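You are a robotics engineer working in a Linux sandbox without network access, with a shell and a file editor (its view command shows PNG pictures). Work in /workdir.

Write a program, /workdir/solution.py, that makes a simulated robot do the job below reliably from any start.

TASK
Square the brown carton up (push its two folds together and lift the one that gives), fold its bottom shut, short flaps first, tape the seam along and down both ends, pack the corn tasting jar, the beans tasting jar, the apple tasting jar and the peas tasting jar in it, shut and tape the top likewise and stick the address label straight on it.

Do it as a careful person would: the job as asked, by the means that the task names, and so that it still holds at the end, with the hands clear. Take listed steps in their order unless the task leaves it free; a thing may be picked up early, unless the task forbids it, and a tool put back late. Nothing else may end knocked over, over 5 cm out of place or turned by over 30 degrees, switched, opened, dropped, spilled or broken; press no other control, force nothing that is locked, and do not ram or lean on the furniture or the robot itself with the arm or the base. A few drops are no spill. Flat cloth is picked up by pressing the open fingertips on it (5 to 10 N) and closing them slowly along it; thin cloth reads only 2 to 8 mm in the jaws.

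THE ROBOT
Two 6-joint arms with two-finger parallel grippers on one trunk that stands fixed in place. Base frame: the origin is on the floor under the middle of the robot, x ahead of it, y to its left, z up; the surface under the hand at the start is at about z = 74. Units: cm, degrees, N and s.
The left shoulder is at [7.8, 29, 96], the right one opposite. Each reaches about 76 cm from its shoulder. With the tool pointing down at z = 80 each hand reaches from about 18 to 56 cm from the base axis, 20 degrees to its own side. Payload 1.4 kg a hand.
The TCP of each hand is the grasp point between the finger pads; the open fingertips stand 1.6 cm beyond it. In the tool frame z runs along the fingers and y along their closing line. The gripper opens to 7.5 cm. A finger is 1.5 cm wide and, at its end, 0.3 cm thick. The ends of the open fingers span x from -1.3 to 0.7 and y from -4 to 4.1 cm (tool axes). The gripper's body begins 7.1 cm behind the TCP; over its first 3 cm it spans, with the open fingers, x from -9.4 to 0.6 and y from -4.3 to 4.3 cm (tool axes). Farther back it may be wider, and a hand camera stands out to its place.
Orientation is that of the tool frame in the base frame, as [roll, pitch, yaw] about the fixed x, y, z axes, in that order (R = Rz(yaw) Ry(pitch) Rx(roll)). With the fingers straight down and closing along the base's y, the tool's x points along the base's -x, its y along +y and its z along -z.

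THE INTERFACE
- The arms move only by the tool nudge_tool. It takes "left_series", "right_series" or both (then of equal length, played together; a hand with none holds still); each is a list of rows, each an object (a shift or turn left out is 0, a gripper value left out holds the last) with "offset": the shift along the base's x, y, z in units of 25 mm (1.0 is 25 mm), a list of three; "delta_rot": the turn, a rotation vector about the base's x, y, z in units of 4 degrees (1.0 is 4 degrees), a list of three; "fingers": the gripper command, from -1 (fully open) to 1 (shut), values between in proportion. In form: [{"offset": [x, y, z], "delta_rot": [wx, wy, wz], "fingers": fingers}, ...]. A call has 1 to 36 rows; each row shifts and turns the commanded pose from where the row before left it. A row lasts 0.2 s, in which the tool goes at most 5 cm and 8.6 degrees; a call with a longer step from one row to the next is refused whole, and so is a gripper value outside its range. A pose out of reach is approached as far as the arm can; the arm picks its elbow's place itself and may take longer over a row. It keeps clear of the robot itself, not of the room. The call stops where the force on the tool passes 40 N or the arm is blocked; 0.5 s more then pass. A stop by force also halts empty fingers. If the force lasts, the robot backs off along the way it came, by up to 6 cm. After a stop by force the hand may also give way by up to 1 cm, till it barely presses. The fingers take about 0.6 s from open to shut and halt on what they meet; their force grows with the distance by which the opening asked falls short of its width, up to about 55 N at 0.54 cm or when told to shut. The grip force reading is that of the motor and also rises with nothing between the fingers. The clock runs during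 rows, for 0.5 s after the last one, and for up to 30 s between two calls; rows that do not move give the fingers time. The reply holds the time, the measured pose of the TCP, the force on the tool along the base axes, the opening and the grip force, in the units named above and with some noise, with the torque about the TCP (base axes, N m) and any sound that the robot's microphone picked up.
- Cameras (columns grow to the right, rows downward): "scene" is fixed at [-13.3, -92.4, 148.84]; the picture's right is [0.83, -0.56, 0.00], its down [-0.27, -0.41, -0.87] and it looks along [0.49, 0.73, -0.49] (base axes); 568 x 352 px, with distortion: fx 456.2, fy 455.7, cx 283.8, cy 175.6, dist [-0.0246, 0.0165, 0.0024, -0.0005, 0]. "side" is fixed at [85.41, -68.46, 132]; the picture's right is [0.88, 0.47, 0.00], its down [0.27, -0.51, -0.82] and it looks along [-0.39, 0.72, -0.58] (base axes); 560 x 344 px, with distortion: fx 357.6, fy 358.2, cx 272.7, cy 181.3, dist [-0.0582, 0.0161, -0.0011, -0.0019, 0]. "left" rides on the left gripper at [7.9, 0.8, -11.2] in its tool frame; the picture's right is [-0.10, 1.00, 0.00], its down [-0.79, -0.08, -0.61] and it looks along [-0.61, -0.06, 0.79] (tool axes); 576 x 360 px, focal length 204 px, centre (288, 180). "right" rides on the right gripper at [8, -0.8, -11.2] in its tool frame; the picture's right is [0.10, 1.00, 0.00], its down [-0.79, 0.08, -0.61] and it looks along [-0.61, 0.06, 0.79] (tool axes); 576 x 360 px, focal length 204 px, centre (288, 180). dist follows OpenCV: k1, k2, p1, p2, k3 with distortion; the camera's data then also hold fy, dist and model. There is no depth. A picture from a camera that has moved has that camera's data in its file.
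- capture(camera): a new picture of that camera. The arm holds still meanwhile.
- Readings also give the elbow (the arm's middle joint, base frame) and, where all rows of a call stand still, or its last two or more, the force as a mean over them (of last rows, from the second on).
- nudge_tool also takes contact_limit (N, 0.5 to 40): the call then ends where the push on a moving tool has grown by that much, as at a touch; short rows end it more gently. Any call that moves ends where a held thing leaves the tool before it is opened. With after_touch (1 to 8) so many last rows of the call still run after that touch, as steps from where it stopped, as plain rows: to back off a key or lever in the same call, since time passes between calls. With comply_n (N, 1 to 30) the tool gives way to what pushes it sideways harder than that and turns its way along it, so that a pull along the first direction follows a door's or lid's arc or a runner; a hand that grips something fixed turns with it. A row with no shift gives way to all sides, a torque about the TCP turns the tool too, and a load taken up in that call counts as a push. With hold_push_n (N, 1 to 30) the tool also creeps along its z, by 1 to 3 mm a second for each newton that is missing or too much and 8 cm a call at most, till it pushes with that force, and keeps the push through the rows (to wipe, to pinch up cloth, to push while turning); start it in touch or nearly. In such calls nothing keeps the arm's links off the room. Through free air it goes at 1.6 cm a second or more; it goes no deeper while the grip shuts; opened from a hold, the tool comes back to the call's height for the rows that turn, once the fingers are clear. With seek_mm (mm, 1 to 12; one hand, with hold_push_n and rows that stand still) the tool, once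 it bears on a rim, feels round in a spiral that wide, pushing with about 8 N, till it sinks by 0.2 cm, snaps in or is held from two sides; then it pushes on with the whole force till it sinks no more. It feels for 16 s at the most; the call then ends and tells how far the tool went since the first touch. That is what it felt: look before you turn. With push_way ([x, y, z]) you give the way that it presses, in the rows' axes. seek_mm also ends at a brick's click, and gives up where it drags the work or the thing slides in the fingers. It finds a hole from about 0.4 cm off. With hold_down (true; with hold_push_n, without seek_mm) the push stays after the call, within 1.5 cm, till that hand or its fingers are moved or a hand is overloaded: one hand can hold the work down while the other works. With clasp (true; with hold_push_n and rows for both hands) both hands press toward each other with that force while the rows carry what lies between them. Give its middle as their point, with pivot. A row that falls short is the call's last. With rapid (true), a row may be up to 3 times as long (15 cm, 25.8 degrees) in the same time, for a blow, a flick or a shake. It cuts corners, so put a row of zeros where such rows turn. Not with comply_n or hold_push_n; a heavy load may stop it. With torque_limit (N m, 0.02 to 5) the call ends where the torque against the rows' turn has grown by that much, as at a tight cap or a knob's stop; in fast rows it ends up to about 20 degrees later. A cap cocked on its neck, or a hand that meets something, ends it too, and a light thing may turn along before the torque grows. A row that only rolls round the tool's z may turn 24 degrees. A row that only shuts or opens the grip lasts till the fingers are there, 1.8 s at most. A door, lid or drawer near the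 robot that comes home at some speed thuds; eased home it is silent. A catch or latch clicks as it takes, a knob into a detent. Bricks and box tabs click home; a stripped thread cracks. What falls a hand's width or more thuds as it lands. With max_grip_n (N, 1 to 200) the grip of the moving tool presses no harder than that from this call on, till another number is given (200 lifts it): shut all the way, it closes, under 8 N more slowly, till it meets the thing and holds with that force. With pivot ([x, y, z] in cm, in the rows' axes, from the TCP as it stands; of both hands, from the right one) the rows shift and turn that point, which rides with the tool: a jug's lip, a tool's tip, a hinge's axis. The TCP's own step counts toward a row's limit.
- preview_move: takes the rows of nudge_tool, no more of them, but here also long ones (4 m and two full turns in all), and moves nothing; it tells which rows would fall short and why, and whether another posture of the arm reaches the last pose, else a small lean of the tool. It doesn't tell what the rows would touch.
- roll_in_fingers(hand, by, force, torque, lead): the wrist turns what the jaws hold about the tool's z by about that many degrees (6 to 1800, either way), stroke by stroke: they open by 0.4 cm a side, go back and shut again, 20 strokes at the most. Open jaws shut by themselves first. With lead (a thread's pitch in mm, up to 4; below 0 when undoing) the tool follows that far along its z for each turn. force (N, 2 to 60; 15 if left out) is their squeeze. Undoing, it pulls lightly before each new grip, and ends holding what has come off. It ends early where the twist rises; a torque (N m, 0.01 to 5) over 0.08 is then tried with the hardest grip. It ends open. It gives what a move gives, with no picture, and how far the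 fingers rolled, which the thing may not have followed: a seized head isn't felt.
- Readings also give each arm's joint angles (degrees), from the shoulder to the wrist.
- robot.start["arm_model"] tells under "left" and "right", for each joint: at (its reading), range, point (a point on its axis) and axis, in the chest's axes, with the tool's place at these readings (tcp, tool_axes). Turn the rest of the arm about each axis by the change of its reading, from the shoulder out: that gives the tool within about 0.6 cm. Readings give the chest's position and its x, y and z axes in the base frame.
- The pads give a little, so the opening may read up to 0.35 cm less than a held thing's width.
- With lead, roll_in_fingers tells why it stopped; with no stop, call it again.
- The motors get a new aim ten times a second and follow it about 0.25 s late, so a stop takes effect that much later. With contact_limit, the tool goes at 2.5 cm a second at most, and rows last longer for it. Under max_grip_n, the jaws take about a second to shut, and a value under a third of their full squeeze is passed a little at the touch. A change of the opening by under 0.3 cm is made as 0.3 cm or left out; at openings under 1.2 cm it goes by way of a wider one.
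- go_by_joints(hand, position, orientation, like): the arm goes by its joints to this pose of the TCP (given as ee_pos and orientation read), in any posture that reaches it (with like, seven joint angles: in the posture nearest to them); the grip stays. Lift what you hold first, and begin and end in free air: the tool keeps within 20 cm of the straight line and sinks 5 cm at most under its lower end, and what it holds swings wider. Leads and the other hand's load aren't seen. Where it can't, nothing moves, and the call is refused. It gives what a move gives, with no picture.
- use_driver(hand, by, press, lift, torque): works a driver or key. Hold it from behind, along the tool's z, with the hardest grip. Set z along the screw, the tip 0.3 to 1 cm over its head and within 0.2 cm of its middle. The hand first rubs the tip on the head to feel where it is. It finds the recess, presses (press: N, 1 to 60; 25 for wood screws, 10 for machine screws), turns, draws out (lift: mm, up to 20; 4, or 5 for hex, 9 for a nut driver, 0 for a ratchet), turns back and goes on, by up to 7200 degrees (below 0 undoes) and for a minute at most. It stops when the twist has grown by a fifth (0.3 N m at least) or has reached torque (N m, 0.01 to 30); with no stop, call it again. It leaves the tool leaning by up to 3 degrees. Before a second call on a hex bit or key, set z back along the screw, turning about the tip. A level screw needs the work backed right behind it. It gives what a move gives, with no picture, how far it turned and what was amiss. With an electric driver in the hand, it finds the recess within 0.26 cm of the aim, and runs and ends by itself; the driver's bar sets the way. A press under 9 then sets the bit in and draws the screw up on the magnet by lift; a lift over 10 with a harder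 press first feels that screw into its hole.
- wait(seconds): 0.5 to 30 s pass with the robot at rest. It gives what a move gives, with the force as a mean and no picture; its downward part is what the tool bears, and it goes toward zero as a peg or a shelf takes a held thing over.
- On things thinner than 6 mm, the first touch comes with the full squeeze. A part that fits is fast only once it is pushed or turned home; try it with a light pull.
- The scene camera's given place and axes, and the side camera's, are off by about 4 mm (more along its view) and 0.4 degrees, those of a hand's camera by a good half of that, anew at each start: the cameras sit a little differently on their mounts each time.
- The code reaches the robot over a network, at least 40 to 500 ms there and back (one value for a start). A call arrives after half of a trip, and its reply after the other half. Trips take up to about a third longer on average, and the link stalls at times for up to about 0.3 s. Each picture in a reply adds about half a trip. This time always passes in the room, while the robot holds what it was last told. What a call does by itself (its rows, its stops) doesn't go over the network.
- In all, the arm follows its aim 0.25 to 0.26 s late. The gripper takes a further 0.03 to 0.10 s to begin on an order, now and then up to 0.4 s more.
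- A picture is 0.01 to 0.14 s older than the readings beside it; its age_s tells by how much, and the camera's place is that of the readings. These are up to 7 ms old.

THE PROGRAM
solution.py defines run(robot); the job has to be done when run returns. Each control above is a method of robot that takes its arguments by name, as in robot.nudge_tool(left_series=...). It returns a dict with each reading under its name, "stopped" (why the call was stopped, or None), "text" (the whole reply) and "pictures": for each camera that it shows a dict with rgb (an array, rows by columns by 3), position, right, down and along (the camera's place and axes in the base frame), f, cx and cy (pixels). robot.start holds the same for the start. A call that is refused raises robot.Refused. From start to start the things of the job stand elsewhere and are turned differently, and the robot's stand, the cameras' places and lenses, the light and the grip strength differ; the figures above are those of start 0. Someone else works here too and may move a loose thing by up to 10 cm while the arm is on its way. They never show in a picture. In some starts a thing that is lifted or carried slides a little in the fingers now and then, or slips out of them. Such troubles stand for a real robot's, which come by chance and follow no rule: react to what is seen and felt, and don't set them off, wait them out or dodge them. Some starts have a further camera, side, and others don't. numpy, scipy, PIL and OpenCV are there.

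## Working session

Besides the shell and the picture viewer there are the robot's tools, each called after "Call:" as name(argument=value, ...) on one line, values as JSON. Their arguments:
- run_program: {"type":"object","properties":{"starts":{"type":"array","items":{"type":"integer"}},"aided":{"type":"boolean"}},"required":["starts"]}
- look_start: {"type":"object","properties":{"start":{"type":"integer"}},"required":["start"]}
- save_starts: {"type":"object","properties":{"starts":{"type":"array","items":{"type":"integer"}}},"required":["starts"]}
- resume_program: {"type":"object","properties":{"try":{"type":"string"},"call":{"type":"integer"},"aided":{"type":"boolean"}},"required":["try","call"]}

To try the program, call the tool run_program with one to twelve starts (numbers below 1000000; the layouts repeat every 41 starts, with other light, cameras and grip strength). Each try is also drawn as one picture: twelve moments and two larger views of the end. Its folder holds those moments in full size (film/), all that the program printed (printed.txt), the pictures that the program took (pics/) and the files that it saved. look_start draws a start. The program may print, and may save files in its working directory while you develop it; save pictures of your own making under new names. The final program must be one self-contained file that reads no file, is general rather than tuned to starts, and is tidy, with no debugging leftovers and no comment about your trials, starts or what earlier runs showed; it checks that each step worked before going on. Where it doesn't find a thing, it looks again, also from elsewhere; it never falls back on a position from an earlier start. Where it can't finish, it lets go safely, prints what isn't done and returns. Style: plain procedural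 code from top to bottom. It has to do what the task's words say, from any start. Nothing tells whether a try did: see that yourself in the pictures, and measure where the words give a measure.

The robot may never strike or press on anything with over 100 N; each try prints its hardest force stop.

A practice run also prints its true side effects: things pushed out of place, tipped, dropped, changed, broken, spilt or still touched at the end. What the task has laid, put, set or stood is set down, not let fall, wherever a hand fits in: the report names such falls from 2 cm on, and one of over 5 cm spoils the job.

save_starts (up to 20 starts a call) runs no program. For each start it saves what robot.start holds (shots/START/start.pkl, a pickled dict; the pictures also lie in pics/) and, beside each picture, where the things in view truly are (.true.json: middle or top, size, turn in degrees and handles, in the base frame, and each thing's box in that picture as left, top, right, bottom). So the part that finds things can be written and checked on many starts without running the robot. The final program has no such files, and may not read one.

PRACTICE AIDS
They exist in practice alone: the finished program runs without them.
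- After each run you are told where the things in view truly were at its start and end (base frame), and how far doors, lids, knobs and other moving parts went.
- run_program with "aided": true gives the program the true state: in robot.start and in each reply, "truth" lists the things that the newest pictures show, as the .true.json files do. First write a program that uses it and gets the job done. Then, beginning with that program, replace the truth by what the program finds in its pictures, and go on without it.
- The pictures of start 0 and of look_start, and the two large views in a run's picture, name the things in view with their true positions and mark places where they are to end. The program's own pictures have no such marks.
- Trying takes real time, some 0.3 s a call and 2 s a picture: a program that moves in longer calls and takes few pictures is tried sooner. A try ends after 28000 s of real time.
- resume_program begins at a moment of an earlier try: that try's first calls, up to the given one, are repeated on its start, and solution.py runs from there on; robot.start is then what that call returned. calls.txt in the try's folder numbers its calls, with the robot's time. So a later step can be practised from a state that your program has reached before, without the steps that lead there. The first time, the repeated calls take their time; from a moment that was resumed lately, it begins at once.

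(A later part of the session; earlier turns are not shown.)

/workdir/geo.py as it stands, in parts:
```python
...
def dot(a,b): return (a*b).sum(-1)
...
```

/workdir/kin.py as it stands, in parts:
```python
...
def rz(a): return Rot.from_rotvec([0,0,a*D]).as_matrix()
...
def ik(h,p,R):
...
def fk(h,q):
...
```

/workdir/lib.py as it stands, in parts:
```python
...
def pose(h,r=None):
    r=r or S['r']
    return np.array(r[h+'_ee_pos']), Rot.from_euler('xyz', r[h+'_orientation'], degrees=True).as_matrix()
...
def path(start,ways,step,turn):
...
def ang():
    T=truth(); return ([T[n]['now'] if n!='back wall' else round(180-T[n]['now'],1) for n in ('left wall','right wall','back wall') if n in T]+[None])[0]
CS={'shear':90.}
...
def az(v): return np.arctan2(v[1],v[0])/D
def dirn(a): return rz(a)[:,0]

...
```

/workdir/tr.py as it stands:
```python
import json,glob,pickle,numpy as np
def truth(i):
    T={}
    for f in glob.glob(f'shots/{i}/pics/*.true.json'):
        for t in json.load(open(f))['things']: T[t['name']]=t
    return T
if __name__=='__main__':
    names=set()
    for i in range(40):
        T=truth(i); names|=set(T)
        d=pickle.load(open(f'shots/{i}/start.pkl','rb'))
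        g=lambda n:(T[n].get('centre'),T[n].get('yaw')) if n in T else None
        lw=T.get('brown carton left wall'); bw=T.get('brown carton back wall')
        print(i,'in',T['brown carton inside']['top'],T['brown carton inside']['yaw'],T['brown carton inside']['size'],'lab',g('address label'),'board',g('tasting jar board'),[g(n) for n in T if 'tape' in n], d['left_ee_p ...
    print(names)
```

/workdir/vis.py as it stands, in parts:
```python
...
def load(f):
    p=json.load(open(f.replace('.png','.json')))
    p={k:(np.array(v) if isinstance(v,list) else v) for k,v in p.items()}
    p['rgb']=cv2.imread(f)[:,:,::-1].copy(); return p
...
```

View /workdir/tmp/m.png

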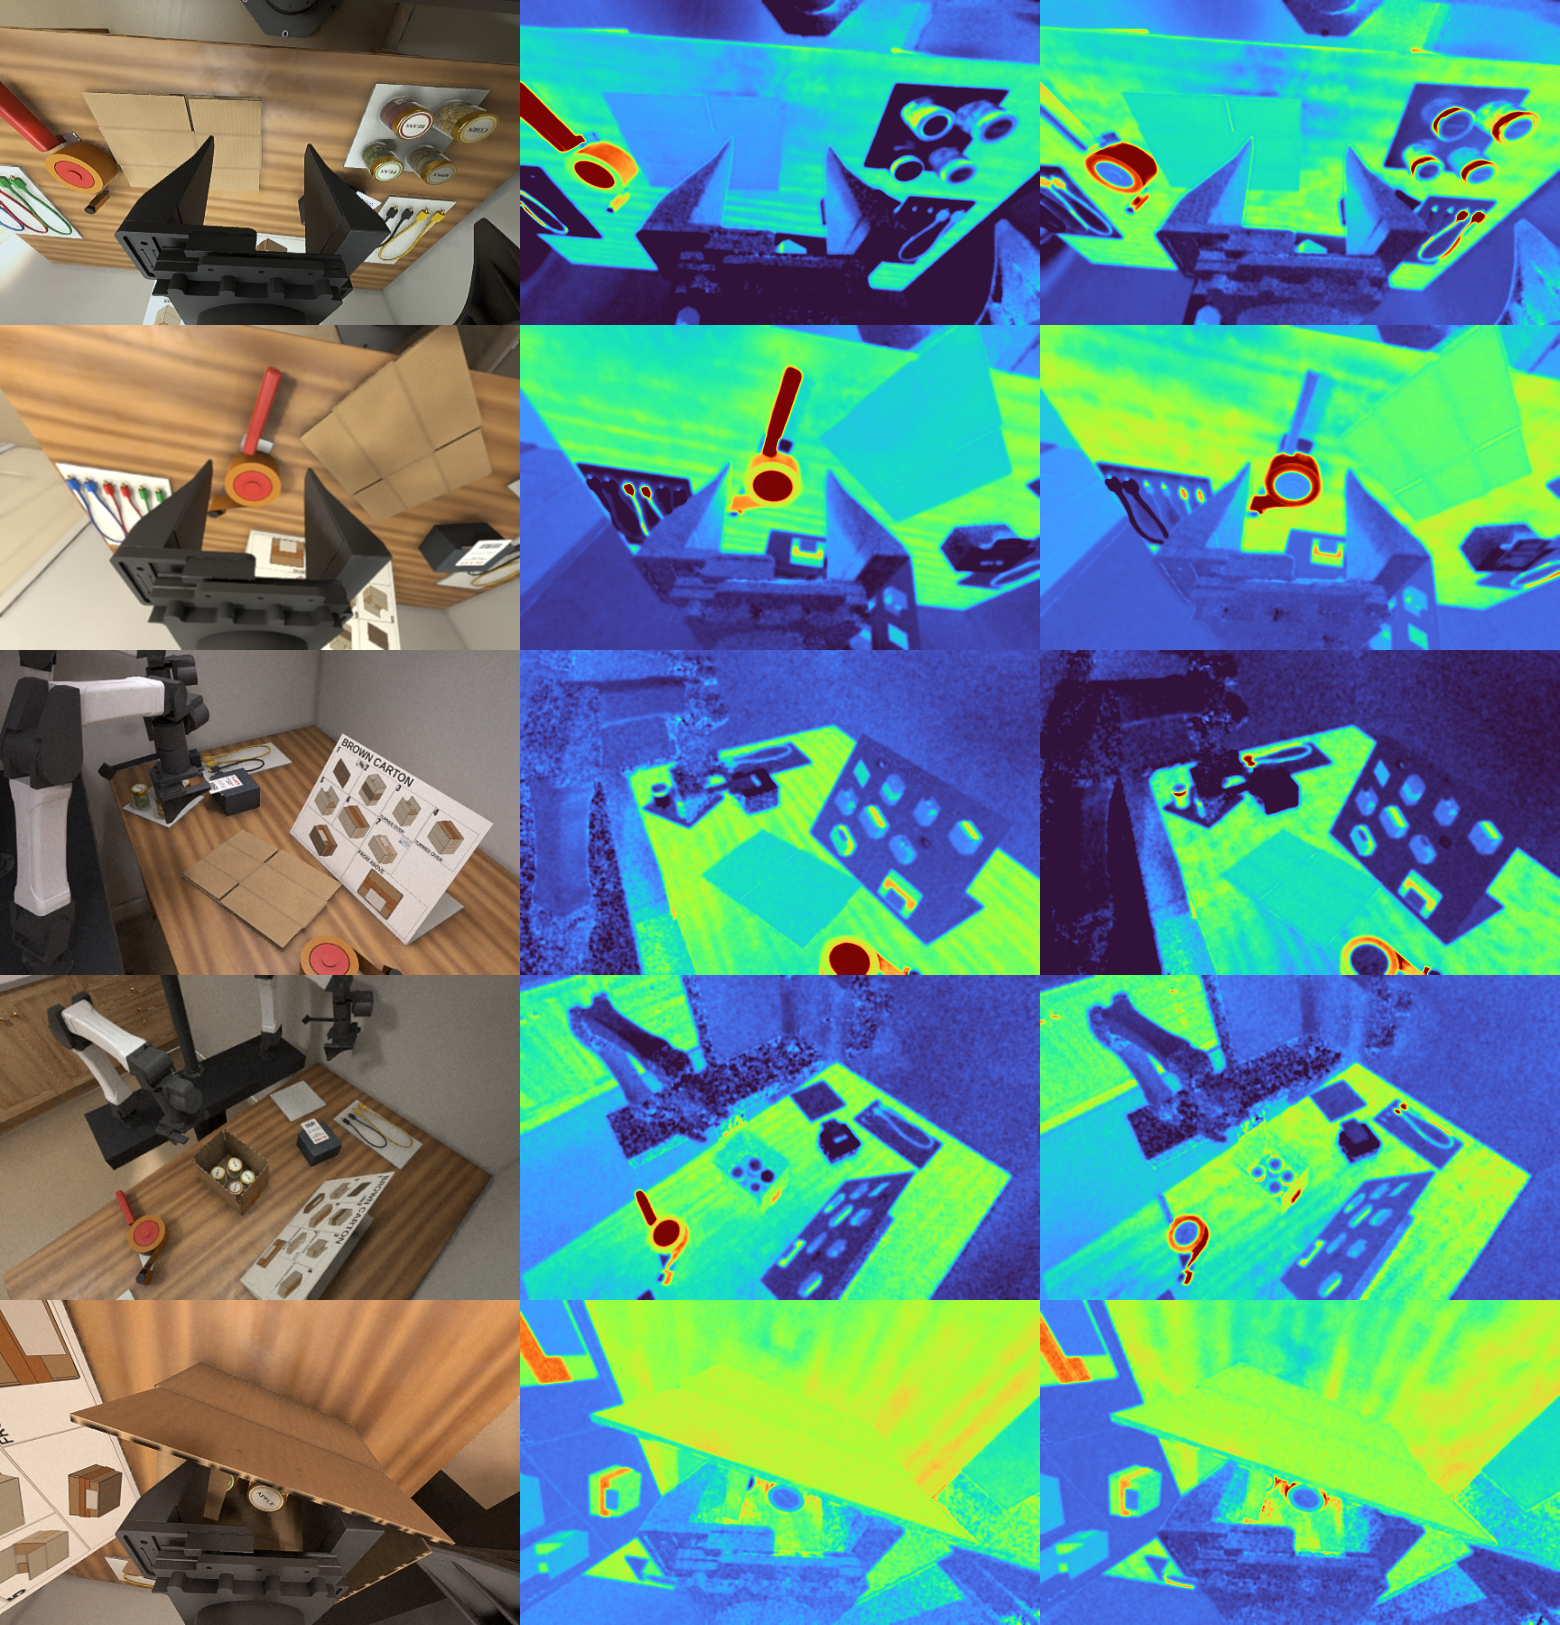

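```bash
cd /workdir; python - <<'EOF'
from tr import *
from kin import *
import collections
acc=collections.defaultdict(list); sz={}
for i in range(40):
    T=truth(i); 
    if 'brown carton back wall' not in T or 'brown carton left wall' not in T: continue
    d=np.array(T['brown carton back wall']['centre'])-T['brown carton left wall']['centre']; yaw=np.arctan2(d[1],d[0])/D; A=rz(yaw)
    C=np.array([*T['brown carton inside']['top'][:2],74])+4*A[:,1]
    for n,t in T.items():
        if n.startswith('brown') and 'centre' in t: acc[n].append(np.r_[(t['centre']-C)@A,(t.get('pivot',C)-C)@A]); sz[n]=t.get('size')
    for a,b in (('label feeder','address label'),):
        if a in T and b in T: acc[b].append((np.array(T[b]['centre'])-T[a]['centre'])@rz(T[a]['yaw'])); sz[b]=(T[a]['size'],T[b]['size'],T[a]['foot_top_z'],T[b]['foot_top_z'])
np.set_printoptions(precision=2,suppress=True,linewidth=160)
for n,v in acc.items(): print(n,np.mean(v,0),np.std(v,0).max().round(2),sz[n])
print([t for n,t in truth(16).items() if 'gun' in n or 'board' in n])
print(set(n for i in range(40) for n in truth(i) if 'carton' not in n))
EOF
cat > see.py <<'EOF'
import numpy as np,cv2
from scipy.ndimage import maximum_filter1d,gaussian_filter1d
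from geo import *
RNG=np.random.default_rng(0)
def project(v,X):
    d=(np.asarray(X,float)-v['at'])@v['axes']; z=np.maximum(d[...,2],0.3); x,y=d[...,0]/z,d[...,1]/z
    if v['dist'].any():
        k1,k2,p1,p2,k3=v['dist']; r2=np.minimum(x*x+y*y,1.5); s=1+r2*(k1+r2*(k2+r2*k3))
        x,y=x*s+2*p1*x*y+p2*(r2+2*x*x),y*s+p1*(r2+2*y*y)+2*p2*x*y
    return np.stack([x,y],-1)*v['f']+v['c']
def rays(v,u):
    u=np.asarray(u,float); n=cv2.undistortPoints(((u-v['c'])/v['f']).reshape(-1,1,2),np.eye(3),v['dist']).reshape(u.shape)
    return np.concatenate([n,np.ones_like(n[...,:1])],-1)@v['axes'].T
def on_level(v,u,z):
    d=rays(v,u); return v['at']+d*((z-v['at'][2])/d[...,2:])
def hand_hulls(w):
    F=[[(x,s*(w/2+y),z) for x,y,z in [(0.8,-0.2,1.8),(0.8,0.5,1.8),(-1.5,-0.2,1.8),(-1.5,0.6,1.8),(0.8,-0.2,-7.1),(0.8,3.1,-7.1),(-9.4,-0.2,-6.5),(-9.4,3.1,-7.1)]] for s in (1,-1)]
    e=max(w/2+3,4.4)
    return [np.array(f) for f in F]+[np.array([(x,y,z) for x in (0.8,-9.4) for y,z in ((e,-7),(-e,-7),(4.5,-10),(-4.5,-10),(3,-12),(-3,-12))])]
def make_view(pic):
    L=np.log(cv2.GaussianBlur(pic['rgb'].astype(np.float32),(0,0),0.6)+12)
    return dict(rgb=pic['rgb'],at=np.array(pic['position'],float),axes=np.c_[pic['right'],pic['down'],pic['along']],f=np.array([pic['f'],pic.get('fy',pic['f'])]),c=np.array([pic['cx'],pic['cy']]),
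        dist=np.array(pic.get('dist',np.zeros(5)),float),tone=np.dstack([L[...,1],3*(L[...,0]-L[...,1]),1.5*(L[...,1]-L[...,2])]),hidden=np.full(L.shape[:2],999,np.float32))
def hide(v,P):
    z=(P-v['at'])@v['axes'][:,2]
    if z.min()>0.3:
        m=np.zeros(v['hidden'].shape,np.uint8); cv2.fillConvexPoly(m,cv2.convexHull(np.clip(project(v,P),-9000,9000).astype(np.int32)),1)
        v['hidden'][m>0]=np.minimum(v['hidden'][m>0],z.mean())
def sample(img,u,border=0):
    u=u.astype(np.float32); s=u.shape[:-1]; u=u.reshape(s[0],-1,2)
    return cv2.remap(img,u[...,0],u[...,1],cv2.INTER_LINEAR,borderValue=border).reshape(s+img.shape[2:])
def pieces(P,n):
    "a polyline cut into n pieces a side"
    P=np.asarray(P,float); n=np.broadcast_to(n,len(P)-1)
    Q=np.concatenate([np.linspace(a,b,k,endpoint=False) for a,b,k in zip(P,P[1:],n)]+[P[-1:]])
    return np.stack([Q[:-1],Q[1:]],1)
def ring(c,r,n=16):
    t=np.linspace(0,2*np.pi,n+1); return pieces(c+r*np.c_[np.cos(t),np.sin(t),0*t],1)
def unblocked(eye,X,faces):
    if not len(faces): return np.ones(len(X),bool)
    o,a,b=faces[:,0],faces[:,1],faces[:,2]; n=np.cross(a,b); d=X-eye
    t=dot(o-eye,n)/(d@n.T+1e-9); h=eye+t[...,None]*d[:,None]-o
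    s,r=dot(h,a)/dot(a,a),dot(h,b)/dot(b,b)
    behind=np.abs(dot(X[:,None]-o,n))/np.linalg.norm(n,axis=1)>0.1
    return ~((t>0)&(t<1)&behind&(s>0)&(s<1)&(r>0)&(r<1)).any(1)
def profiles(v,E,faces,dE,span):
    M=E.mean(1); U=project(v,E); u=project(v,M); t=U[:,1]-U[:,0]; l=np.linalg.norm(t,axis=1); depth=(M-v['at'])@v['axes'][:,2]
    ok=(depth>3)&(l>2)&unblocked(v['at'],M,faces)&(u>0).all(1)&(u<v['hidden'].shape[::-1]).all(1)
    k=np.flatnonzero(ok)
    if not len(k): return np.zeros((0,2*span+1)),np.zeros((0,len(dE))),k
    u,t,l=u[k],t[k]/l[k,None],np.minimum(l[k],14); n=np.c_[-t[:,1],t[:,0]]
    J=dot(project(v,M[k]+dE[:,k])-u,n).T
    G=u[:,None,None]+np.arange(-span-4,span+5)[None,:,None,None]*n[:,None,None]+np.linspace(-.45,.45,7)[None,None,:,None]*(l[:,None]*t)[:,None,None]
    T=sample(v['tone'],G).mean(2); free=~maximum_filter1d((sample(v['hidden'],G[:,:,3])<depth[k,None]),9,axis=1)
    g=T[:,2:]-T[:,:-2]; s=np.linalg.norm(g,axis=2); s=np.maximum(s[:,3:-3]-0.8*np.minimum(s[:,:-6],s[:,6:])-0.012,0)*free[:,4:-4]
    top=maximum_filter1d(s,5,axis=1)
    return s*s/(top+1e-6)/(top+0.06)*np.sqrt(l/14)[:,None],J,k
def fit(views,model,x0,sigma,scales=(1,0.4,0.12),tries=3):
    "the parameters near x0 that lay the model's edges best on those in the pictures"
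    x0=np.array(x0,float); sigma=np.array(sigma,float); x=x0.copy()
    for scale in scales:
        E,faces=model(x); dE=np.array([model(x+d)[0].mean(1)-E.mean(1) for d in np.diag(sigma*0.05)])
        parts=[profiles(v,E,faces,dE,int(10+50*scale)) for v in views]
        Sx=np.concatenate([p[0] for p in parts]); J=np.concatenate([p[1] for p in parts])/0.05; span=Sx.shape[1]//2
        if len(Sx)<8: return x,0,parts
        rows=np.arange(len(Sx),dtype=np.float32); lever=np.linalg.norm(J,axis=1).mean(); found=[]
        def worth(S,d):
            at=(d@J.T+span).astype(np.float32)
            return cv2.remap(S,at,np.broadcast_to(rows,at.shape).copy(),cv2.INTER_LINEAR).sum(1)-0.5*(((x-x0)/sigma+d)**2).sum(1)
        wide={w:gaussian_filter1d(maximum_filter1d(Sx,w,axis=1),0.35*w+0.2,axis=1).astype(np.float32) for w in (1,3,5,9)}
        for k in range(tries):
            mean=np.zeros(len(x)); cov=np.eye(len(x))*scale**2
            for it in range(16):
                d=RNG.multivariate_normal(mean,cov,1500 if it<3 else 500); px=np.sqrt(np.einsum('ij,jk,ik->i',J,cov,J).mean())
                w=1 if px<1.5 or it>12 else 3 if px<4 or k==2 else 5 if px<9 or k==1 else 9
                best=d[np.argsort(-worth(wide[w],d))[:40]]; cov=0.75*np.cov(best.T)+0.2*cov; mean=best.mean(0)
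            found.append(mean)
        found=np.array(found); d=found[np.argmax(worth(wide[1],found))]; score=worth(wide[3],d[None])[0]; x=x+d*sigma
    return x,score/len(Sx),parts
def draw(v,model,x,col=(0,255,0),im=None,z=1.5):
    im=cv2.resize(v['rgb'][:,:,::-1].copy(),None,fx=z,fy=z) if im is None else im
    E,faces=model(x); ok=unblocked(v['at'],E.mean(1),faces)&(((E-v['at'])@v['axes'][:,2]).min(1)>2)
    for a,b in (project(v,E[ok])+.5)*z-.5:
        a,b=a*.7+b*.3,a*.3+b*.7; cv2.line(im,tuple((a*16).astype(int).tolist()),tuple((b*16).astype(int).tolist()),col,1,cv2.LINE_AA,4)
    return im
def sheet(ims,cols,out='/workdir/tmp/m.png'):
    H=max(i.shape[0] for i in ims); W=max(i.shape[1] for i in ims); M=np.zeros((-(-len(ims)//cols)*H,cols*W,3),np.uint8)
    for k,i in enumerate(ims): M[k//cols*H:k//cols*H+i.shape[0],k%cols*W:k%cols*W+i.shape[1]]=i
    cv2.imwrite(out,M)
EOF
cat > tmp/c3.py <<'EOF'
import sys; sys.path.insert(0,'/workdir')
from lib import *; from see import *
st=sys.argv[1]
out,T,am=pickle.load(open('runs/%s/cal.pkl'%st,'rb'))
d=np.array(T['right wall']['centre'])-T['left wall']['centre']+np.array(T['back top flap']['centre'])-T['left top flap']['centre']+np.array(T['back bottom flap']['centre'])-T['left bottom flap']['centre']; A=rz(az(d)); C=np.array([*T['brown carton']['centre'][:2],74])
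E=[];F=[]
def put(P,n,A,C): E.append(pieces(np.array(P,float)@A.T+C,n))
for s in (1,-1):
    put([(-9.4,0,.7),(-9.4,11*s,.7),(3.9,11*s,1.15)],[5,6],A,C); put([(4,4.5*s,1.15),(4,11.35*s,1.15),(23,11.35*s,1.15),(23,0,1.15)],[3,8,5],A,C)
b=T['tasting jar board']; w,l=np.array(b['size'][:2])/2; put([(w,l,0),(-w,l,0),(-w,-l,0),(w,-l,0),(w,l,0)],8,rz(b['yaw']),[*b['centre'][:2],74.8])
b=T['address label']; w,l=np.array(b['size'][:2])/2; put([(w,l,0),(-w,l,0),(-w,-l,0),(w,-l,0),(w,l,0)],4,rz(b['yaw']),b['centre'])
for n,t in T.items():
    if n.endswith('jar'):
        c=np.array([*t['centre'][:2],80.9]); E.append(ring(c,2.55))
        for a in (0,60,120): F.append([c-2.6*dirn(a)-0.2*Z,5.2*dirn(a),-6*Z])
E=np.concatenate(E); F=np.array(F); res=[]; ims=[]
for e in out[:-1]:
    v=make_view(e[1]); h=e[0]
    if h!='scene':
        p,R=pose(h,e[2])
        for P in hand_hulls(7.5): hide(v,p+P@R.T)
    def model(x):
        M=Rot.from_rotvec(x[:3]*D).as_matrix(); f=F.copy(); f[:,0]-=v['at']+x[3:]; f=f@M; f[:,0]+=v['at']
        return (E-v['at']-x[3:])@M+v['at'],f
    t0=time.time(); x,sc,parts=fit([v],model,np.zeros(6),[3,3,3,.8,.8,.8] if h!='scene' else [.4]*6,(1,.6,.3,.1))
    J=parts[0][1]/0.05/np.array([3,3,3,.8,.8,.8]); J=J[parts[0][0][:,13:18].max(1)>0.2]
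    print(h[0],x,'%.2f'%sc,len(J),'%.1fs'%(time.time()-t0),np.round(np.delete(e[2][h+'_joint angles'],2)) if e[2] else '')
    res.append((h,x,sc,J.T@J,e[2],v['at'],v['axes']))
    im=draw(v,model,x,z=1,im=draw(v,model,x*0,(255,0,255),z=1)); im[v['hidden']<900]//=2; im[v['hidden']<900,0]+=80; ims.append(im)
pickle.dump(res,open('tmp/cal_%s.pkl'%st,'wb')); sheet(ims[1::4],3)
EOF
python tmp/c3.py 066_start3
```

```text
brown carton left bottom flap [-2.76 -7.66  0.8  -2.76 -4.21  0.8 ] 0.05 None
brown carton front bottom flap [-0.   -8.04  0.2   0.01 -4.61  0.2 ] 0.04 None
brown carton left wall [-2.77 -0.03  0.8   3.99 -0.03  0.9 ] 0.04 None
brown carton back bottom flap [13.49 -8.04  1.   13.48 -4.6   1.  ] 0.06 None
brown carton right bottom flap [16.25 -7.63  0.4  16.24 -4.2   0.4 ] 0.05 None
brown carton back wall [13.5  -0.03  1.   22.99 -0.03  0.8 ] 0.08 None
brown carton left top flap [-2.76  7.59  0.8  -2.77  4.15  0.8 ] 0.04 None
brown carton right wall [16.27 -0.    0.4   9.49 -0.    0.3 ] 0.05 None
brown carton front top flap [-0.01  7.97  0.2   0.    4.52  0.2 ] 0.05 None
brown carton [-0.01 -0.03  0.2   0.    0.    0.  ] 0.05 [19.0, 9.1, 0.4]
brown carton back top flap [13.48  7.97  1.   13.48  4.52  1.  ] 0.07 None
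address label [ 0.   -3.29  3.8 ] 0.04 ([12.0, 11.8, 7.5], [6.0, 10.0, 0.0], [74.0, 81.5], [81.4, 81.6])
brown carton right top flap [16.23  7.55  0.4  16.29  4.15  0.4 ] 0.0 None
[{'name': 'tasting jar board', 'centre': [37.4, 19.9, 74.4], 'size': [18.0, 17.0, 0.8], 'yaw': 63.0, 'tilt': 0, 'foot_top_z': [74.0, 74.8], 'box': [208, 14, 357, 171]}, {'name': 'red tape gun', 'centre': [38.7, -44.3, 76.9], 'size': [30.7, 12.5, 5.8], 'yaw': -15.0, 'tilt': 0, 'foot_top_z': [74.0, 79.8], 'handles': [[29.2, -43.6, 76.9]]}]
{'label feeder', 'red tape gun', 'peas tasting jar', 'yellow hose plug', 'address label', 'black hose plug', 'beans tasting jar', 'apple tasting jar', 'tasting jar board', 'corn tasting jar'}
s [ 0.36 -0.29 -0.31  0.26  0.13 -0.14] 0.45 148 0.1s 
l [ 3.17 -0.27 -0.29  0.18  0.21 -0.48] 0.48 44 0.1s [51. 25. 77. 50. 73.  3.]
l [ 2.76  0.88 -1.16  0.17 -0.08  0.2 ] 0.49 119 0.1s [22. 27. 96. 47. 64. 21.]
l [ 3.37 -0.37 -1.18  0.26 -0.04 -0.78] 0.41 109 0.1s [59. 39. 58. 61. 87. 85.]
l [ 3.57 -0.3  -0.88  0.19  0.2  -0.36] 0.44 60 0.1s [ 50.   2. 108.  34.  94. -18.]
l [ 3.47 -0.41 -0.67  0.23  0.34 -0.38] 0.53 48 0.1s [ 40.  58.  48.  42.  58. -60.]
l [ 2.94 -0.12 -1.31  0.54  0.17 -0.29] 0.50 130 0.1s [54. 45. 41. 85. 73. 53.]
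l [ 4.62 -1.46 -1.24  0.29 -0.08  0.15] 0.46 59 0.1s [ 63.  32.  75.  47. 100. -64.]
l [ 3.82 -0.09 -0.43  0.29  0.57 -0.34] 0.57 106 0.1s [ 60.   6. 128.   6. 104.  22.]
l [ 3.89 -0.73  0.3   0.45  0.02 -0.76] 0.46 57 0.1s [ 69.  20. 115.  -5.  96.  61.]
l [ 2.79  0.13 -1.13  0.24 -0.37 -0.35] 0.49 114 0.1s [34. 53. 41. 78. 53. 59.]
l [ 3.41 -0.12 -0.49  0.62  0.58 -0.12] 0.53 89 0.1s [ 58.  -2. 117.  31.  84.  14.]
l [ 4.02 -0.77 -0.98  0.35  0.52 -0.42] 0.55 97 0.1s [ 74.  36.  77.  50. 123.  47.]
l [ 3.32  0.16  0.53  0.36  0.29 -0.65] 0.48 49 0.1s [ 41.   8. 128. -23.  74. -64.]
l [ 4.15 -0.5  -0.38  0.24  0.19 -0.93] 0.57 62 0.1s [ 63.  34.  91.  18. 108.  66.]
l [ 3.54 -0.54 -1.05  0.42  0.2  -0.09] 0.50 54 0.1s [ 35.  58.  45.  52.  54. -86.]
l [ 2.83  0.92 -0.68  0.55 -0.19 -0.37] 0.37 84 0.1s [ 33.  -0. 126.  15.  64.  74.]
l [ 3.88 -0.27 -0.18  0.42  0.09 -0.1 ] 0.48 67 0.1s [ 42.  16.  95.  22.  75. -89.]
l [ 2.71  0.11  0.05 -0.05  0.52 -0.72] 0.46 45 0.1s [44. 37. 71. 48. 73.  9.]
r [ 1.6  -1.59 -0.06  0.03 -0.72 -0.64] 0.41 36 0.1s [  5.  39.  84.  78. 101.  14.]
r [ 0.1  -1.48  0.51 -0.12  0.05 -0.19] 0.46 27 0.1s [  4.  -5. 118.  35.  84.  83.]
r [ 2.26 -0.44  0.4  -0.45  0.05  0.02] 0.58 121 0.1s [ 51.  -0.  96.  80. 119.  63.]
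r [ 1.32 -2.02 -0.02 -0.37  0.2  -0.32] 0.48 138 0.1s [ 21.  -3. 123.  48.  93.   3.]
r [ 1.42 -1.21  0.43  0.06  0.25 -0.29] 0.18 46 0.1s [ 22.   8. 111.  38. 107. -53.]
r [ 1.85 -1.55 -0.16 -0.21  0.45 -0.34] 0.24 57 0.1s [  24.   -1.  121.   57.   90. -100.]
r [ 1.75 -1.28  0.26 -0.61 -0.13 -0.17] 0.59 37 0.1s [ 44.   7. 105.  52. 129. 106.]
r [ 2.03 -2.11 -0.01 -0.29  0.56 -0.67] 0.26 71 0.1s [ 24.  -1. 114.  71.  82. -77.]
r [ 1.91 -0.01 -1.06 -0.35  0.41 -0.59] 0.48 95 0.1s [ 67.  15. 111.  78. 134. -78.]
r [ 1.77 -1.39  0.39 -0.58 -0.02 -0.  ] 0.55 34 0.1s [ 34.   5. 118.  48. 122. 102.]
r [ 2.35 -0.21 -0.03  0.1  -0.44 -0.12] 0.31 53 0.1s [ 45.  12. 121.  41. 131.  -4.]
r [ 1.8  -0.77  0.53  0.06 -0.35  0.04] 0.57 82 0.1s [ 24.  13. 103.  54.  91.  52.]
r [ 2.16 -0.18 -0.57  0.    0.57 -0.7 ] 0.15 37 0.1s [ 52.  12. 107.  71. 113. -44.]
r [ 1.35 -2.05  0.14 -0.1   0.4  -0.38] 0.41 111 0.1s [   8.   33.   72.   75.   74. -100.]
r [ 2.48 -1.77  0.09 -0.38 -0.01 -0.77] 0.30 94 0.1s [ 22.  17.  78.  85.  99. -74.]
r [ 2.25 -0.99  0.17 -0.24 -0.32 -0.28] 0.54 120 0.1s [ 41.  20. 102.  58. 104.  38.]
r [ 0.86 -2.72 -0.26 -0.29 -0.11 -0.78] 0.36 108 0.1s [  1.  28.  98.  69.  72. -25.]
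r [ 0.63 -1.8   0.14 -0.12 -0.35 -0.47] 0.47 40 0.1s [ 5. 17. 87. 70. 78. 49.]
```

View /workdir/tmp/m.png

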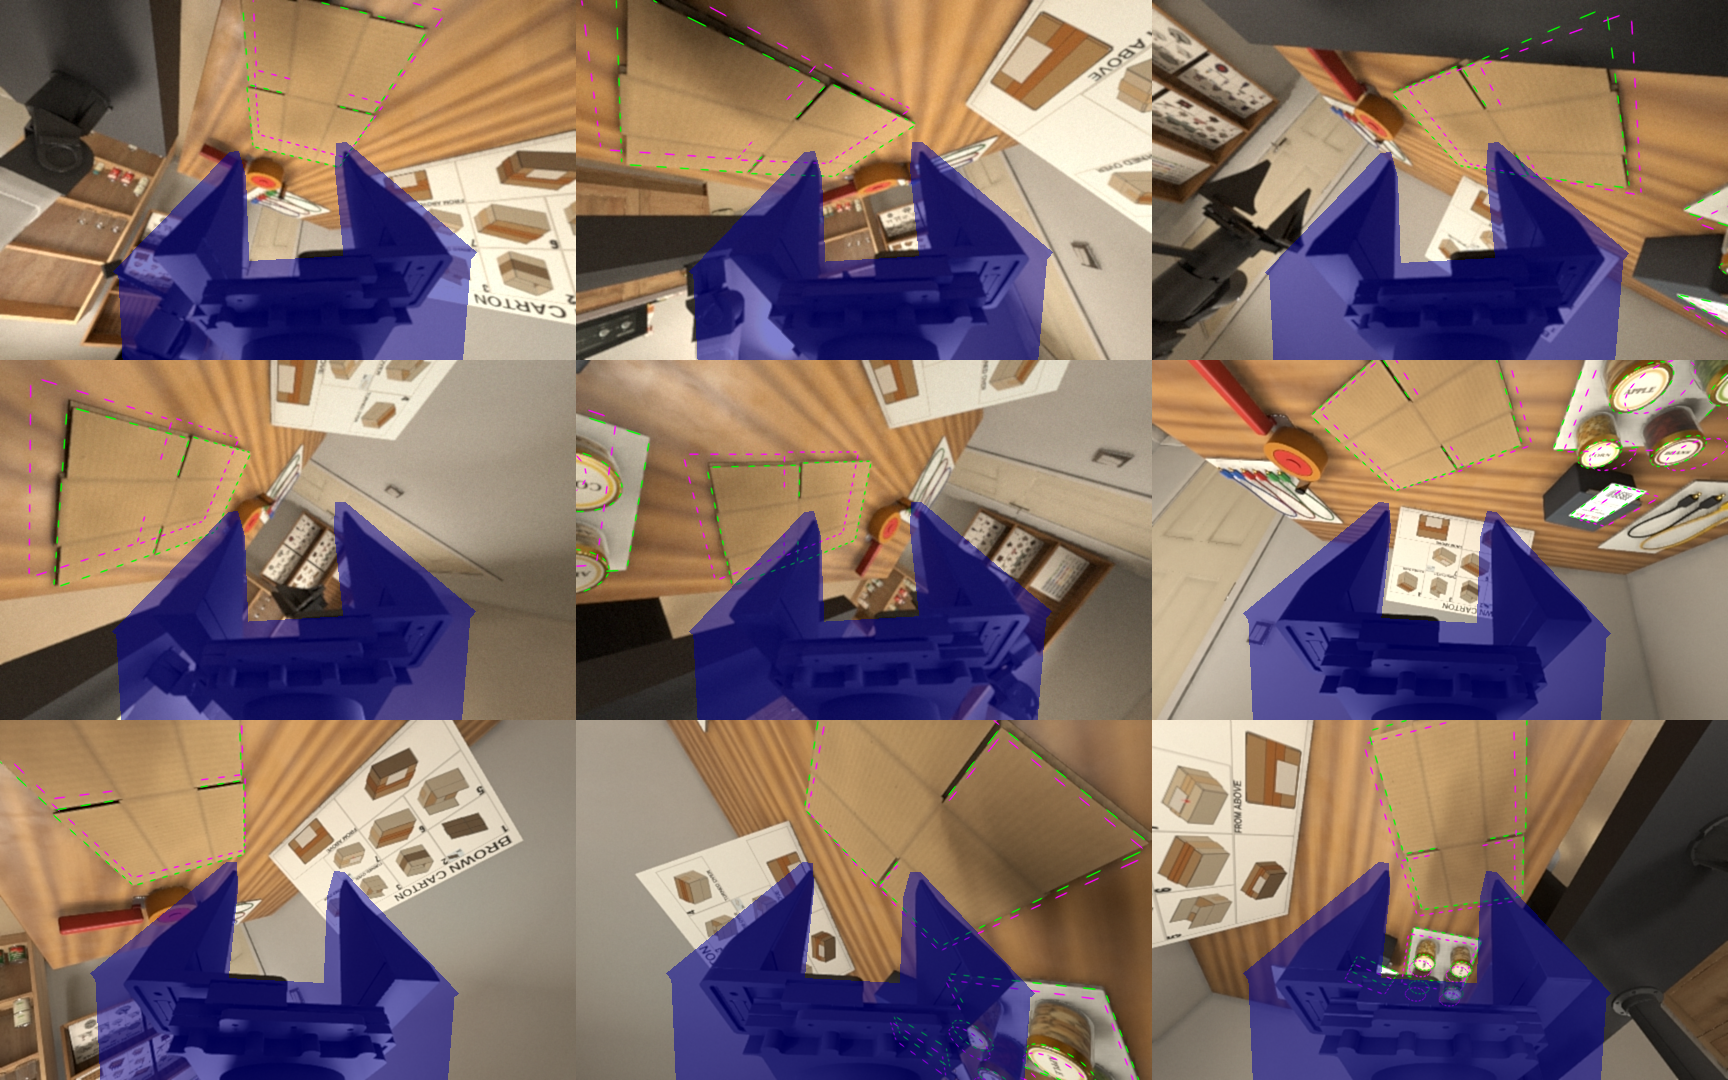

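```bash
cd /workdir; python tmp/c3.py 066_start9 >/dev/null; python tmp/c3.py 066_start13 > /dev/null; cat > tmp/c4.py <<'EOF'
import sys; sys.path.insert(0,'/workdir')
from lib import *
def cols(h,r,at,axes):
    p,R=pose(h,r); q=ik(h,p,R)[0]; _,_,ax,pt=fk(h,q)
    J=np.r_[ax.T,np.cross(ax,at-pt).T*D]
    ms=[(1,(pt[1]+pt[2])/2,1.2),(2,(pt[2]+pt[3])/2,1.0),(3,(pt[3]+pt[4])/2,0.45),(4,pt[4],0.35),(5,pt[4]+7*R[:,2],0.6)]
    tau=np.array([sum(ax[j]@np.cross((c-pt[j])/100,[0,0,-9.8*m]) for k,c,m in ms if k>=j) for j in range(6)])
    M=np.zeros((6,6)); M[:3,:3]=R; M[3:,3:]=R
    B=np.r_[np.c_[np.eye(3)[:,:2],np.zeros((3,3))],np.c_[np.cross(np.eye(3)[:2],at-pt[0]).T*D,np.eye(3)]]
    return dict(off=(J,3),mount=(M,[.25]*3+[.2]*3),grav=(J*tau,[1e-3,.5,.5,2,2,1e-3]),base=(B,[1,1,.5,.5,.5]),gain=(J*(q-[35,20,90,45,90,0])/50,1),sgn=(J*np.tanh(tau/0.03),[1e-3,1e-3,1e-3,1,1,1e-3]))
for use in (['off','mount'],['off','mount','grav'],['off','mount','base'],['off','mount','gain'],['off','mount','grav','sgn']):
  print(use)
  for st in (3,9,13):
    res=pickle.load(open('tmp/cal_066_start%d.pkl'%st,'rb'))
    for h in ('left','right'):
        L=[e for e in res if e[0]==h and e[2]>0.3]; Cs=[cols(h,*e[4:]) for e in L]
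        A=[np.hstack([c[u][0] for u in use]) for c in Cs]; sg=np.concatenate([np.broadcast_to(Cs[0][u][1],Cs[0][u][0].shape[1]) for u in use])
        W=[np.linalg.inv(np.linalg.inv(e[3]/4+np.eye(6)*.01)+np.diag([.1]*3+[.04]*3)**2) for e in L]; w=np.ones(len(L))
        for it in range(6):
            H=sum(k*a.T@i@a for a,i,k in zip(A,W,w))+np.diag(sg**-2.); th=np.linalg.solve(H,sum(k*a.T@i@e[1] for a,i,e,k in zip(A,W,L,w)))
            r=np.array([e[1]-a@th for a,e in zip(A,L)]); chi=np.array([x@i@x for x,i in zip(r,W)]); w=1/(1+chi/15)
        print(st,h[0],len(L),'chi %.1f'%np.median(chi),np.median(abs(r),0)*1.48,'|',th[:6],th[12:])
EOF
python tmp/c4.py
```

```text
['off', 'mount']
3 l 18 chi 12.7 [0.31 0.25 0.42 0.21 0.25 0.38] | [-0.21  1.29 -1.    2.26  1.55 -1.9 ] []
3 r 13 chi 14.5 [0.32 0.48 0.18 0.4  0.18 0.32] | [ 0.05 -1.03  2.1  -3.08 -0.84 -0.19] []
9 l 18 chi 8.9 [0.37 0.39 0.21 0.33 0.14 0.34] | [ 0.03 -0.03  1.57 -3.33 -1.6   1.1 ] []
9 r 12 chi 8.7 [0.49 0.54 0.31 0.47 0.14 0.3 ] | [ 0.2   0.71 -0.76  1.04  1.69  2.26] []
13 l 17 chi 5.8 [0.5  0.46 0.16 0.35 0.34 0.24] | [ 0.02  0.67 -0.3   0.17  0.72 -1.17] []
13 r 14 chi 14.7 [0.39 0.92 0.2  0.44 0.34 0.21] | [-0.59  1.53 -1.05  1.07  0.03  0.23] []
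['off', 'mount', 'grav']
3 l 18 chi 9.9 [0.53 0.45 0.4  0.14 0.3  0.28] | [-0.23  1.66 -2.39  2.41  1.51 -1.9 ] [ 0.   -0.04  0.17  0.7   0.98  0.  ]
3 r 13 chi 9.9 [0.43 0.53 0.22 0.34 0.21 0.21] | [-0.09 -2.61  1.54 -2.76 -0.96 -0.35] [ 0.    0.2   0.09  0.44  1.27 -0.  ]
9 l 18 chi 5.5 [0.69 0.39 0.28 0.27 0.19 0.26] | [-0.05 -1.92  2.46 -3.58 -1.73  1.04] [ 0.    0.13 -0.03  0.17  1.22 -0.  ]
9 r 12 chi 6.9 [0.36 0.54 0.3  0.41 0.2  0.28] | [ 0.01  0.36 -2.48  1.37  1.62  2.07] [0.   0.04 0.3  0.76 0.15 0.  ]
13 l 17 chi 7.9 [0.44 0.55 0.15 0.36 0.32 0.25] | [ 0.01  1.12 -0.04  0.23  0.72 -1.17] [ 0.   -0.04 -0.1   0.18 -0.16  0.  ]
13 r 14 chi 9.0 [0.29 0.52 0.16 0.26 0.33 0.28] | [-0.5   0.65 -0.52  0.86  0.17  0.32] [ 0.    0.07 -0.07  1.3  -0.26  0.  ]
['off', 'mount', 'base']
3 l 18 chi 4.6 [0.34 0.32 0.19 0.13 0.2  0.13] | [ 0.36  0.22 -0.09  2.23  1.49 -1.21] [ 0.63 -0.1   0.85 -0.24 -0.05]
3 r 13 chi 6.7 [0.27 0.57 0.16 0.28 0.32 0.17] | [-0.15 -0.42  0.17 -2.12 -0.95 -0.4 ] [-0.14  0.25 -0.6  -0.12 -0.04]
9 l 18 chi 2.7 [0.27 0.42 0.21 0.22 0.24 0.2 ] | [-0.52  0.44  0.9  -3.75 -1.97  0.8 ] [ 0.44 -0.26 -0.87  0.34  0.38]
9 r 12 chi 6.0 [0.39 0.39 0.19 0.4  0.24 0.22] | [0.53 0.28 0.2  0.78 1.66 2.48] [ 0.08 -0.05  0.55  0.01 -0.04]
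13 l 17 chi 6.2 [0.52 0.5  0.14 0.33 0.24 0.28] | [ 0.26  0.36  0.45 -0.22  0.67 -0.93] [ 0.17 -0.19  0.27 -0.06  0.1 ]
13 r 14 chi 5.9 [0.39 0.35 0.15 0.29 0.25 0.26] | [ 0.12  0.6   0.08  0.77 -0.38  1.02] [-0.72 -0.8   0.56 -0.16 -0.05]
['off', 'mount', 'gain']
3 l 18 chi 8.1 [0.47 0.38 0.35 0.16 0.24 0.21] | [ 0.07  1.97 -2.02  2.89  1.56 -1.9 ] [-0.7  -0.24  0.24 -0.   -0.53  0.01]
3 r 13 chi 9.3 [0.38 0.5  0.22 0.32 0.24 0.26] | [-0.03 -1.33  2.12 -2.55 -0.97 -0.29] [ 0.23  0.5  -0.52 -0.69 -0.36 -0.11]
9 l 18 chi 5.2 [0.59 0.34 0.21 0.24 0.21 0.26] | [-0.24 -1.43  2.47 -3.25 -1.71  1.01] [ 0.55  0.85 -0.13 -0.4  -0.33  0.1 ]
9 r 12 chi 4.2 [0.32 0.58 0.1  0.42 0.2  0.27] | [-0.05  0.87 -1.    1.64  1.58  2.08] [-0.54 -0.83 -0.79 -1.08 -0.02 -0.03]
13 l 17 chi 5.5 [0.45 0.64 0.15 0.34 0.29 0.24] | [ 0.04  1.   -0.6   0.23  0.68 -1.15] [-0.18 -0.18  0.09  0.07 -0.01 -0.  ]
13 r 14 chi 6.2 [0.19 0.59 0.24 0.43 0.22 0.19] | [-0.5   1.19 -1.11  1.97  0.14  0.3 ] [-0.14 -0.67 -0.97 -1.56 -0.05 -0.03]
['off', 'mount', 'grav', 'sgn']
3 l 18 chi 9.9 [0.52 0.45 0.42 0.14 0.3  0.28] | [-0.23  1.65 -2.37  2.17  1.5  -1.9 ] [ 0.   -0.04  0.17  0.7   0.86  0.    0.    0.   -0.    0.24  0.02  0.  ]
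3 r 13 chi 6.5 [0.31 0.46 0.22 0.34 0.2  0.22] | [-0.06 -2.58  1.42 -2.84 -0.96 -0.29] [ 0.    0.19  0.13 -0.09 -0.04 -0.    0.   -0.    0.    0.17  0.25 -0.  ]
9 l 18 chi 5.9 [0.68 0.43 0.28 0.27 0.19 0.26] | [-0.04 -1.85  2.38 -3.2  -1.73  1.04] [ 0.    0.12 -0.02  0.15  1.81 -0.    0.   -0.    0.   -0.35 -0.11 -0.  ]
9 r 12 chi 6.3 [0.34 0.53 0.31 0.42 0.22 0.29] | [-0.    0.3  -2.54  1.4   1.6   2.05] [ 0.    0.04  0.31  0.8  -0.62  0.    0.    0.   -0.   -0.01  0.15  0.  ]
13 l 17 chi 5.4 [0.46 0.49 0.13 0.36 0.29 0.26] | [ 0.06  1.1  -0.06 -0.01  0.79 -1.13] [ 0.   -0.04 -0.05 -0.11  0.33 -0.    0.    0.   -0.    0.19 -0.15 -0.  ]
13 r 14 chi 13.2 [0.34 0.57 0.17 0.36 0.31 0.26] | [-0.43  0.9  -0.83  0.95  0.23  0.36] [ 0.    0.02 -0.01  0.3  -0.71  0.    0.    0.   -0.    0.29  0.07  0.  ]
```

```bash
cd /workdir; cat >> see.py <<'EOF'
def plan_view(v,c,A,half,s):
    "the picture laid on the plane through c with the first two columns of A as its axes, s pixels a cm"
    a,b=[(np.arange(int(2*h*s))+.5)/s-h for h in half]
    return sample(v['rgb'],project(v,c+a[None,:,None]*A[:,0]-b[:,None,None]*A[:,1]))
def carton_shape(O,A,shear,flaps):
    "edges and faces of the carton; A: long side, short side, tube's axis; flaps: the four at +z, then those at -z"
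    b=6.75*dirn(shear); a=np.array([9.5,0,0]); corner=[a-b,a+b,-a+b,-a-b,a-b]; E=[]; F=[]
    for k in range(4):
        p,q=corner[k],corner[k+1]; u=(q-p)/np.linalg.norm(q-p); o=np.cross(u,Z); h=4.57 if k%2 else 4.18; n=7 if k%2 else 5
        F.append([p+0.175*o-h*Z,q-p,2*h*Z]); E+=[pieces([c+0.35*o-h*Z,c+0.35*o+h*Z],3) for c in (p,q)]
        for s,t in ((1,flaps[k]*D),(-1,flaps[4+k]*D)):
            f=np.cos(t)*s*Z-np.sin(t)*o; m=np.cos(t)*o+np.sin(t)*s*Z; p1,q1=p+0.175*o+s*h*Z+0.15*u,q+0.175*o+s*h*Z-0.15*u
            F.append([p1,q1-p1,6.85*f]); rim=np.array([p1,p1+6.85*f,q1+6.85*f,q1])
            E+=[pieces(rim+0.175*m,[3,n,3]),pieces(rim-0.175*m,[3,n,3]),pieces([p1+0.175*m,q1+0.175*m],n)]
    F=np.array(F)@A.T; F[:,0]+=O
    return np.concatenate(E)@A.T+O,F
def block_shape(c,yaw,half):
    A=rz(yaw)*half; sq=np.array([(1,1,0),(-1,1,0),(-1,-1,0),(1,-1,0),(1,1,0)]); n=[max(2,int(half[k%2]*0.8)) for k in range(4)]
    E=[pieces(c+(sq+s*Z)@A.T,n) for s in ((1,-1) if half[2]>0.1 else (1,))]
    if half[2]>1.5: E+=[pieces(c+np.array([p-Z,p+Z])@A.T,3) for p in sq[:4]]
    F=[[c+s*A[:,k]-A[:,k-1]-A[:,k-2],2*A[:,k-1],2*A[:,k-2]] for k in range(3) for s in (1,-1)]
    return np.concatenate(E),np.array(F)
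def joined(shapes): return np.concatenate([s[0] for s in shapes]),np.concatenate([s[1] for s in shapes])
EOF
cat > tmp/c5.py <<'EOF'
import sys; sys.path.insert(0,'/workdir')
from lib import *; from see import *
ims=[]
def grid(im,s,step=1):
    im=im[:,:,::-1].copy(); H,W=im.shape[:2]
    for k in range(-30,31):
        for j in range(-30,31): cv2.circle(im,(int(W/2+k*s*step),int(H/2+j*s*step)),2 if k==0 or j==0 else 1,(255,255,0),-1)
    return im
for st in (3,9):
    out,T,am=pickle.load(open('runs/066_start%d/cal.pkl'%st,'rb')); res=pickle.load(open('tmp/cal_066_start%d.pkl'%st,'rb')); V=[]
    for e,r in zip(out,res):
        v=make_view(e[1]); v['at']=v['at']+r[1][3:]; v['axes']=Rot.from_rotvec(r[1][:3]*D).as_matrix()@v['axes']
        if r[2]>0.35: V.append(v)
    def best(c,n=1):
        def q(v):
            u=project(v,c); d=v['at']-c; return (70<u[0]<500 and 45<u[1]<150 and d@v['axes'][:,2]<0)*d[2]/np.linalg.norm(d)**2.5
        return sorted(V,key=q)[-n:]
    c=np.array([*T['beans tasting jar']['centre'][:2],81]); ims+=[grid(plan_view(v,c,np.eye(3),(4,4),50),50) for v in best(c)]
    t=T['address label']; c=np.array(t['centre']); ims+=[grid(plan_view(v,c,rz(t['yaw']),(12,12),17),17,2) for v in best(c,2)]
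    t=T['red tape gun']; c=np.array([*t['centre'][:2],79.6]); ims+=[grid(plan_view(v,c,rz(t['yaw']),(17,17),12),12,2) for v in best(c)]
sheet(ims,4)
EOF
python tmp/c5.py
```

```text
(no output)
```

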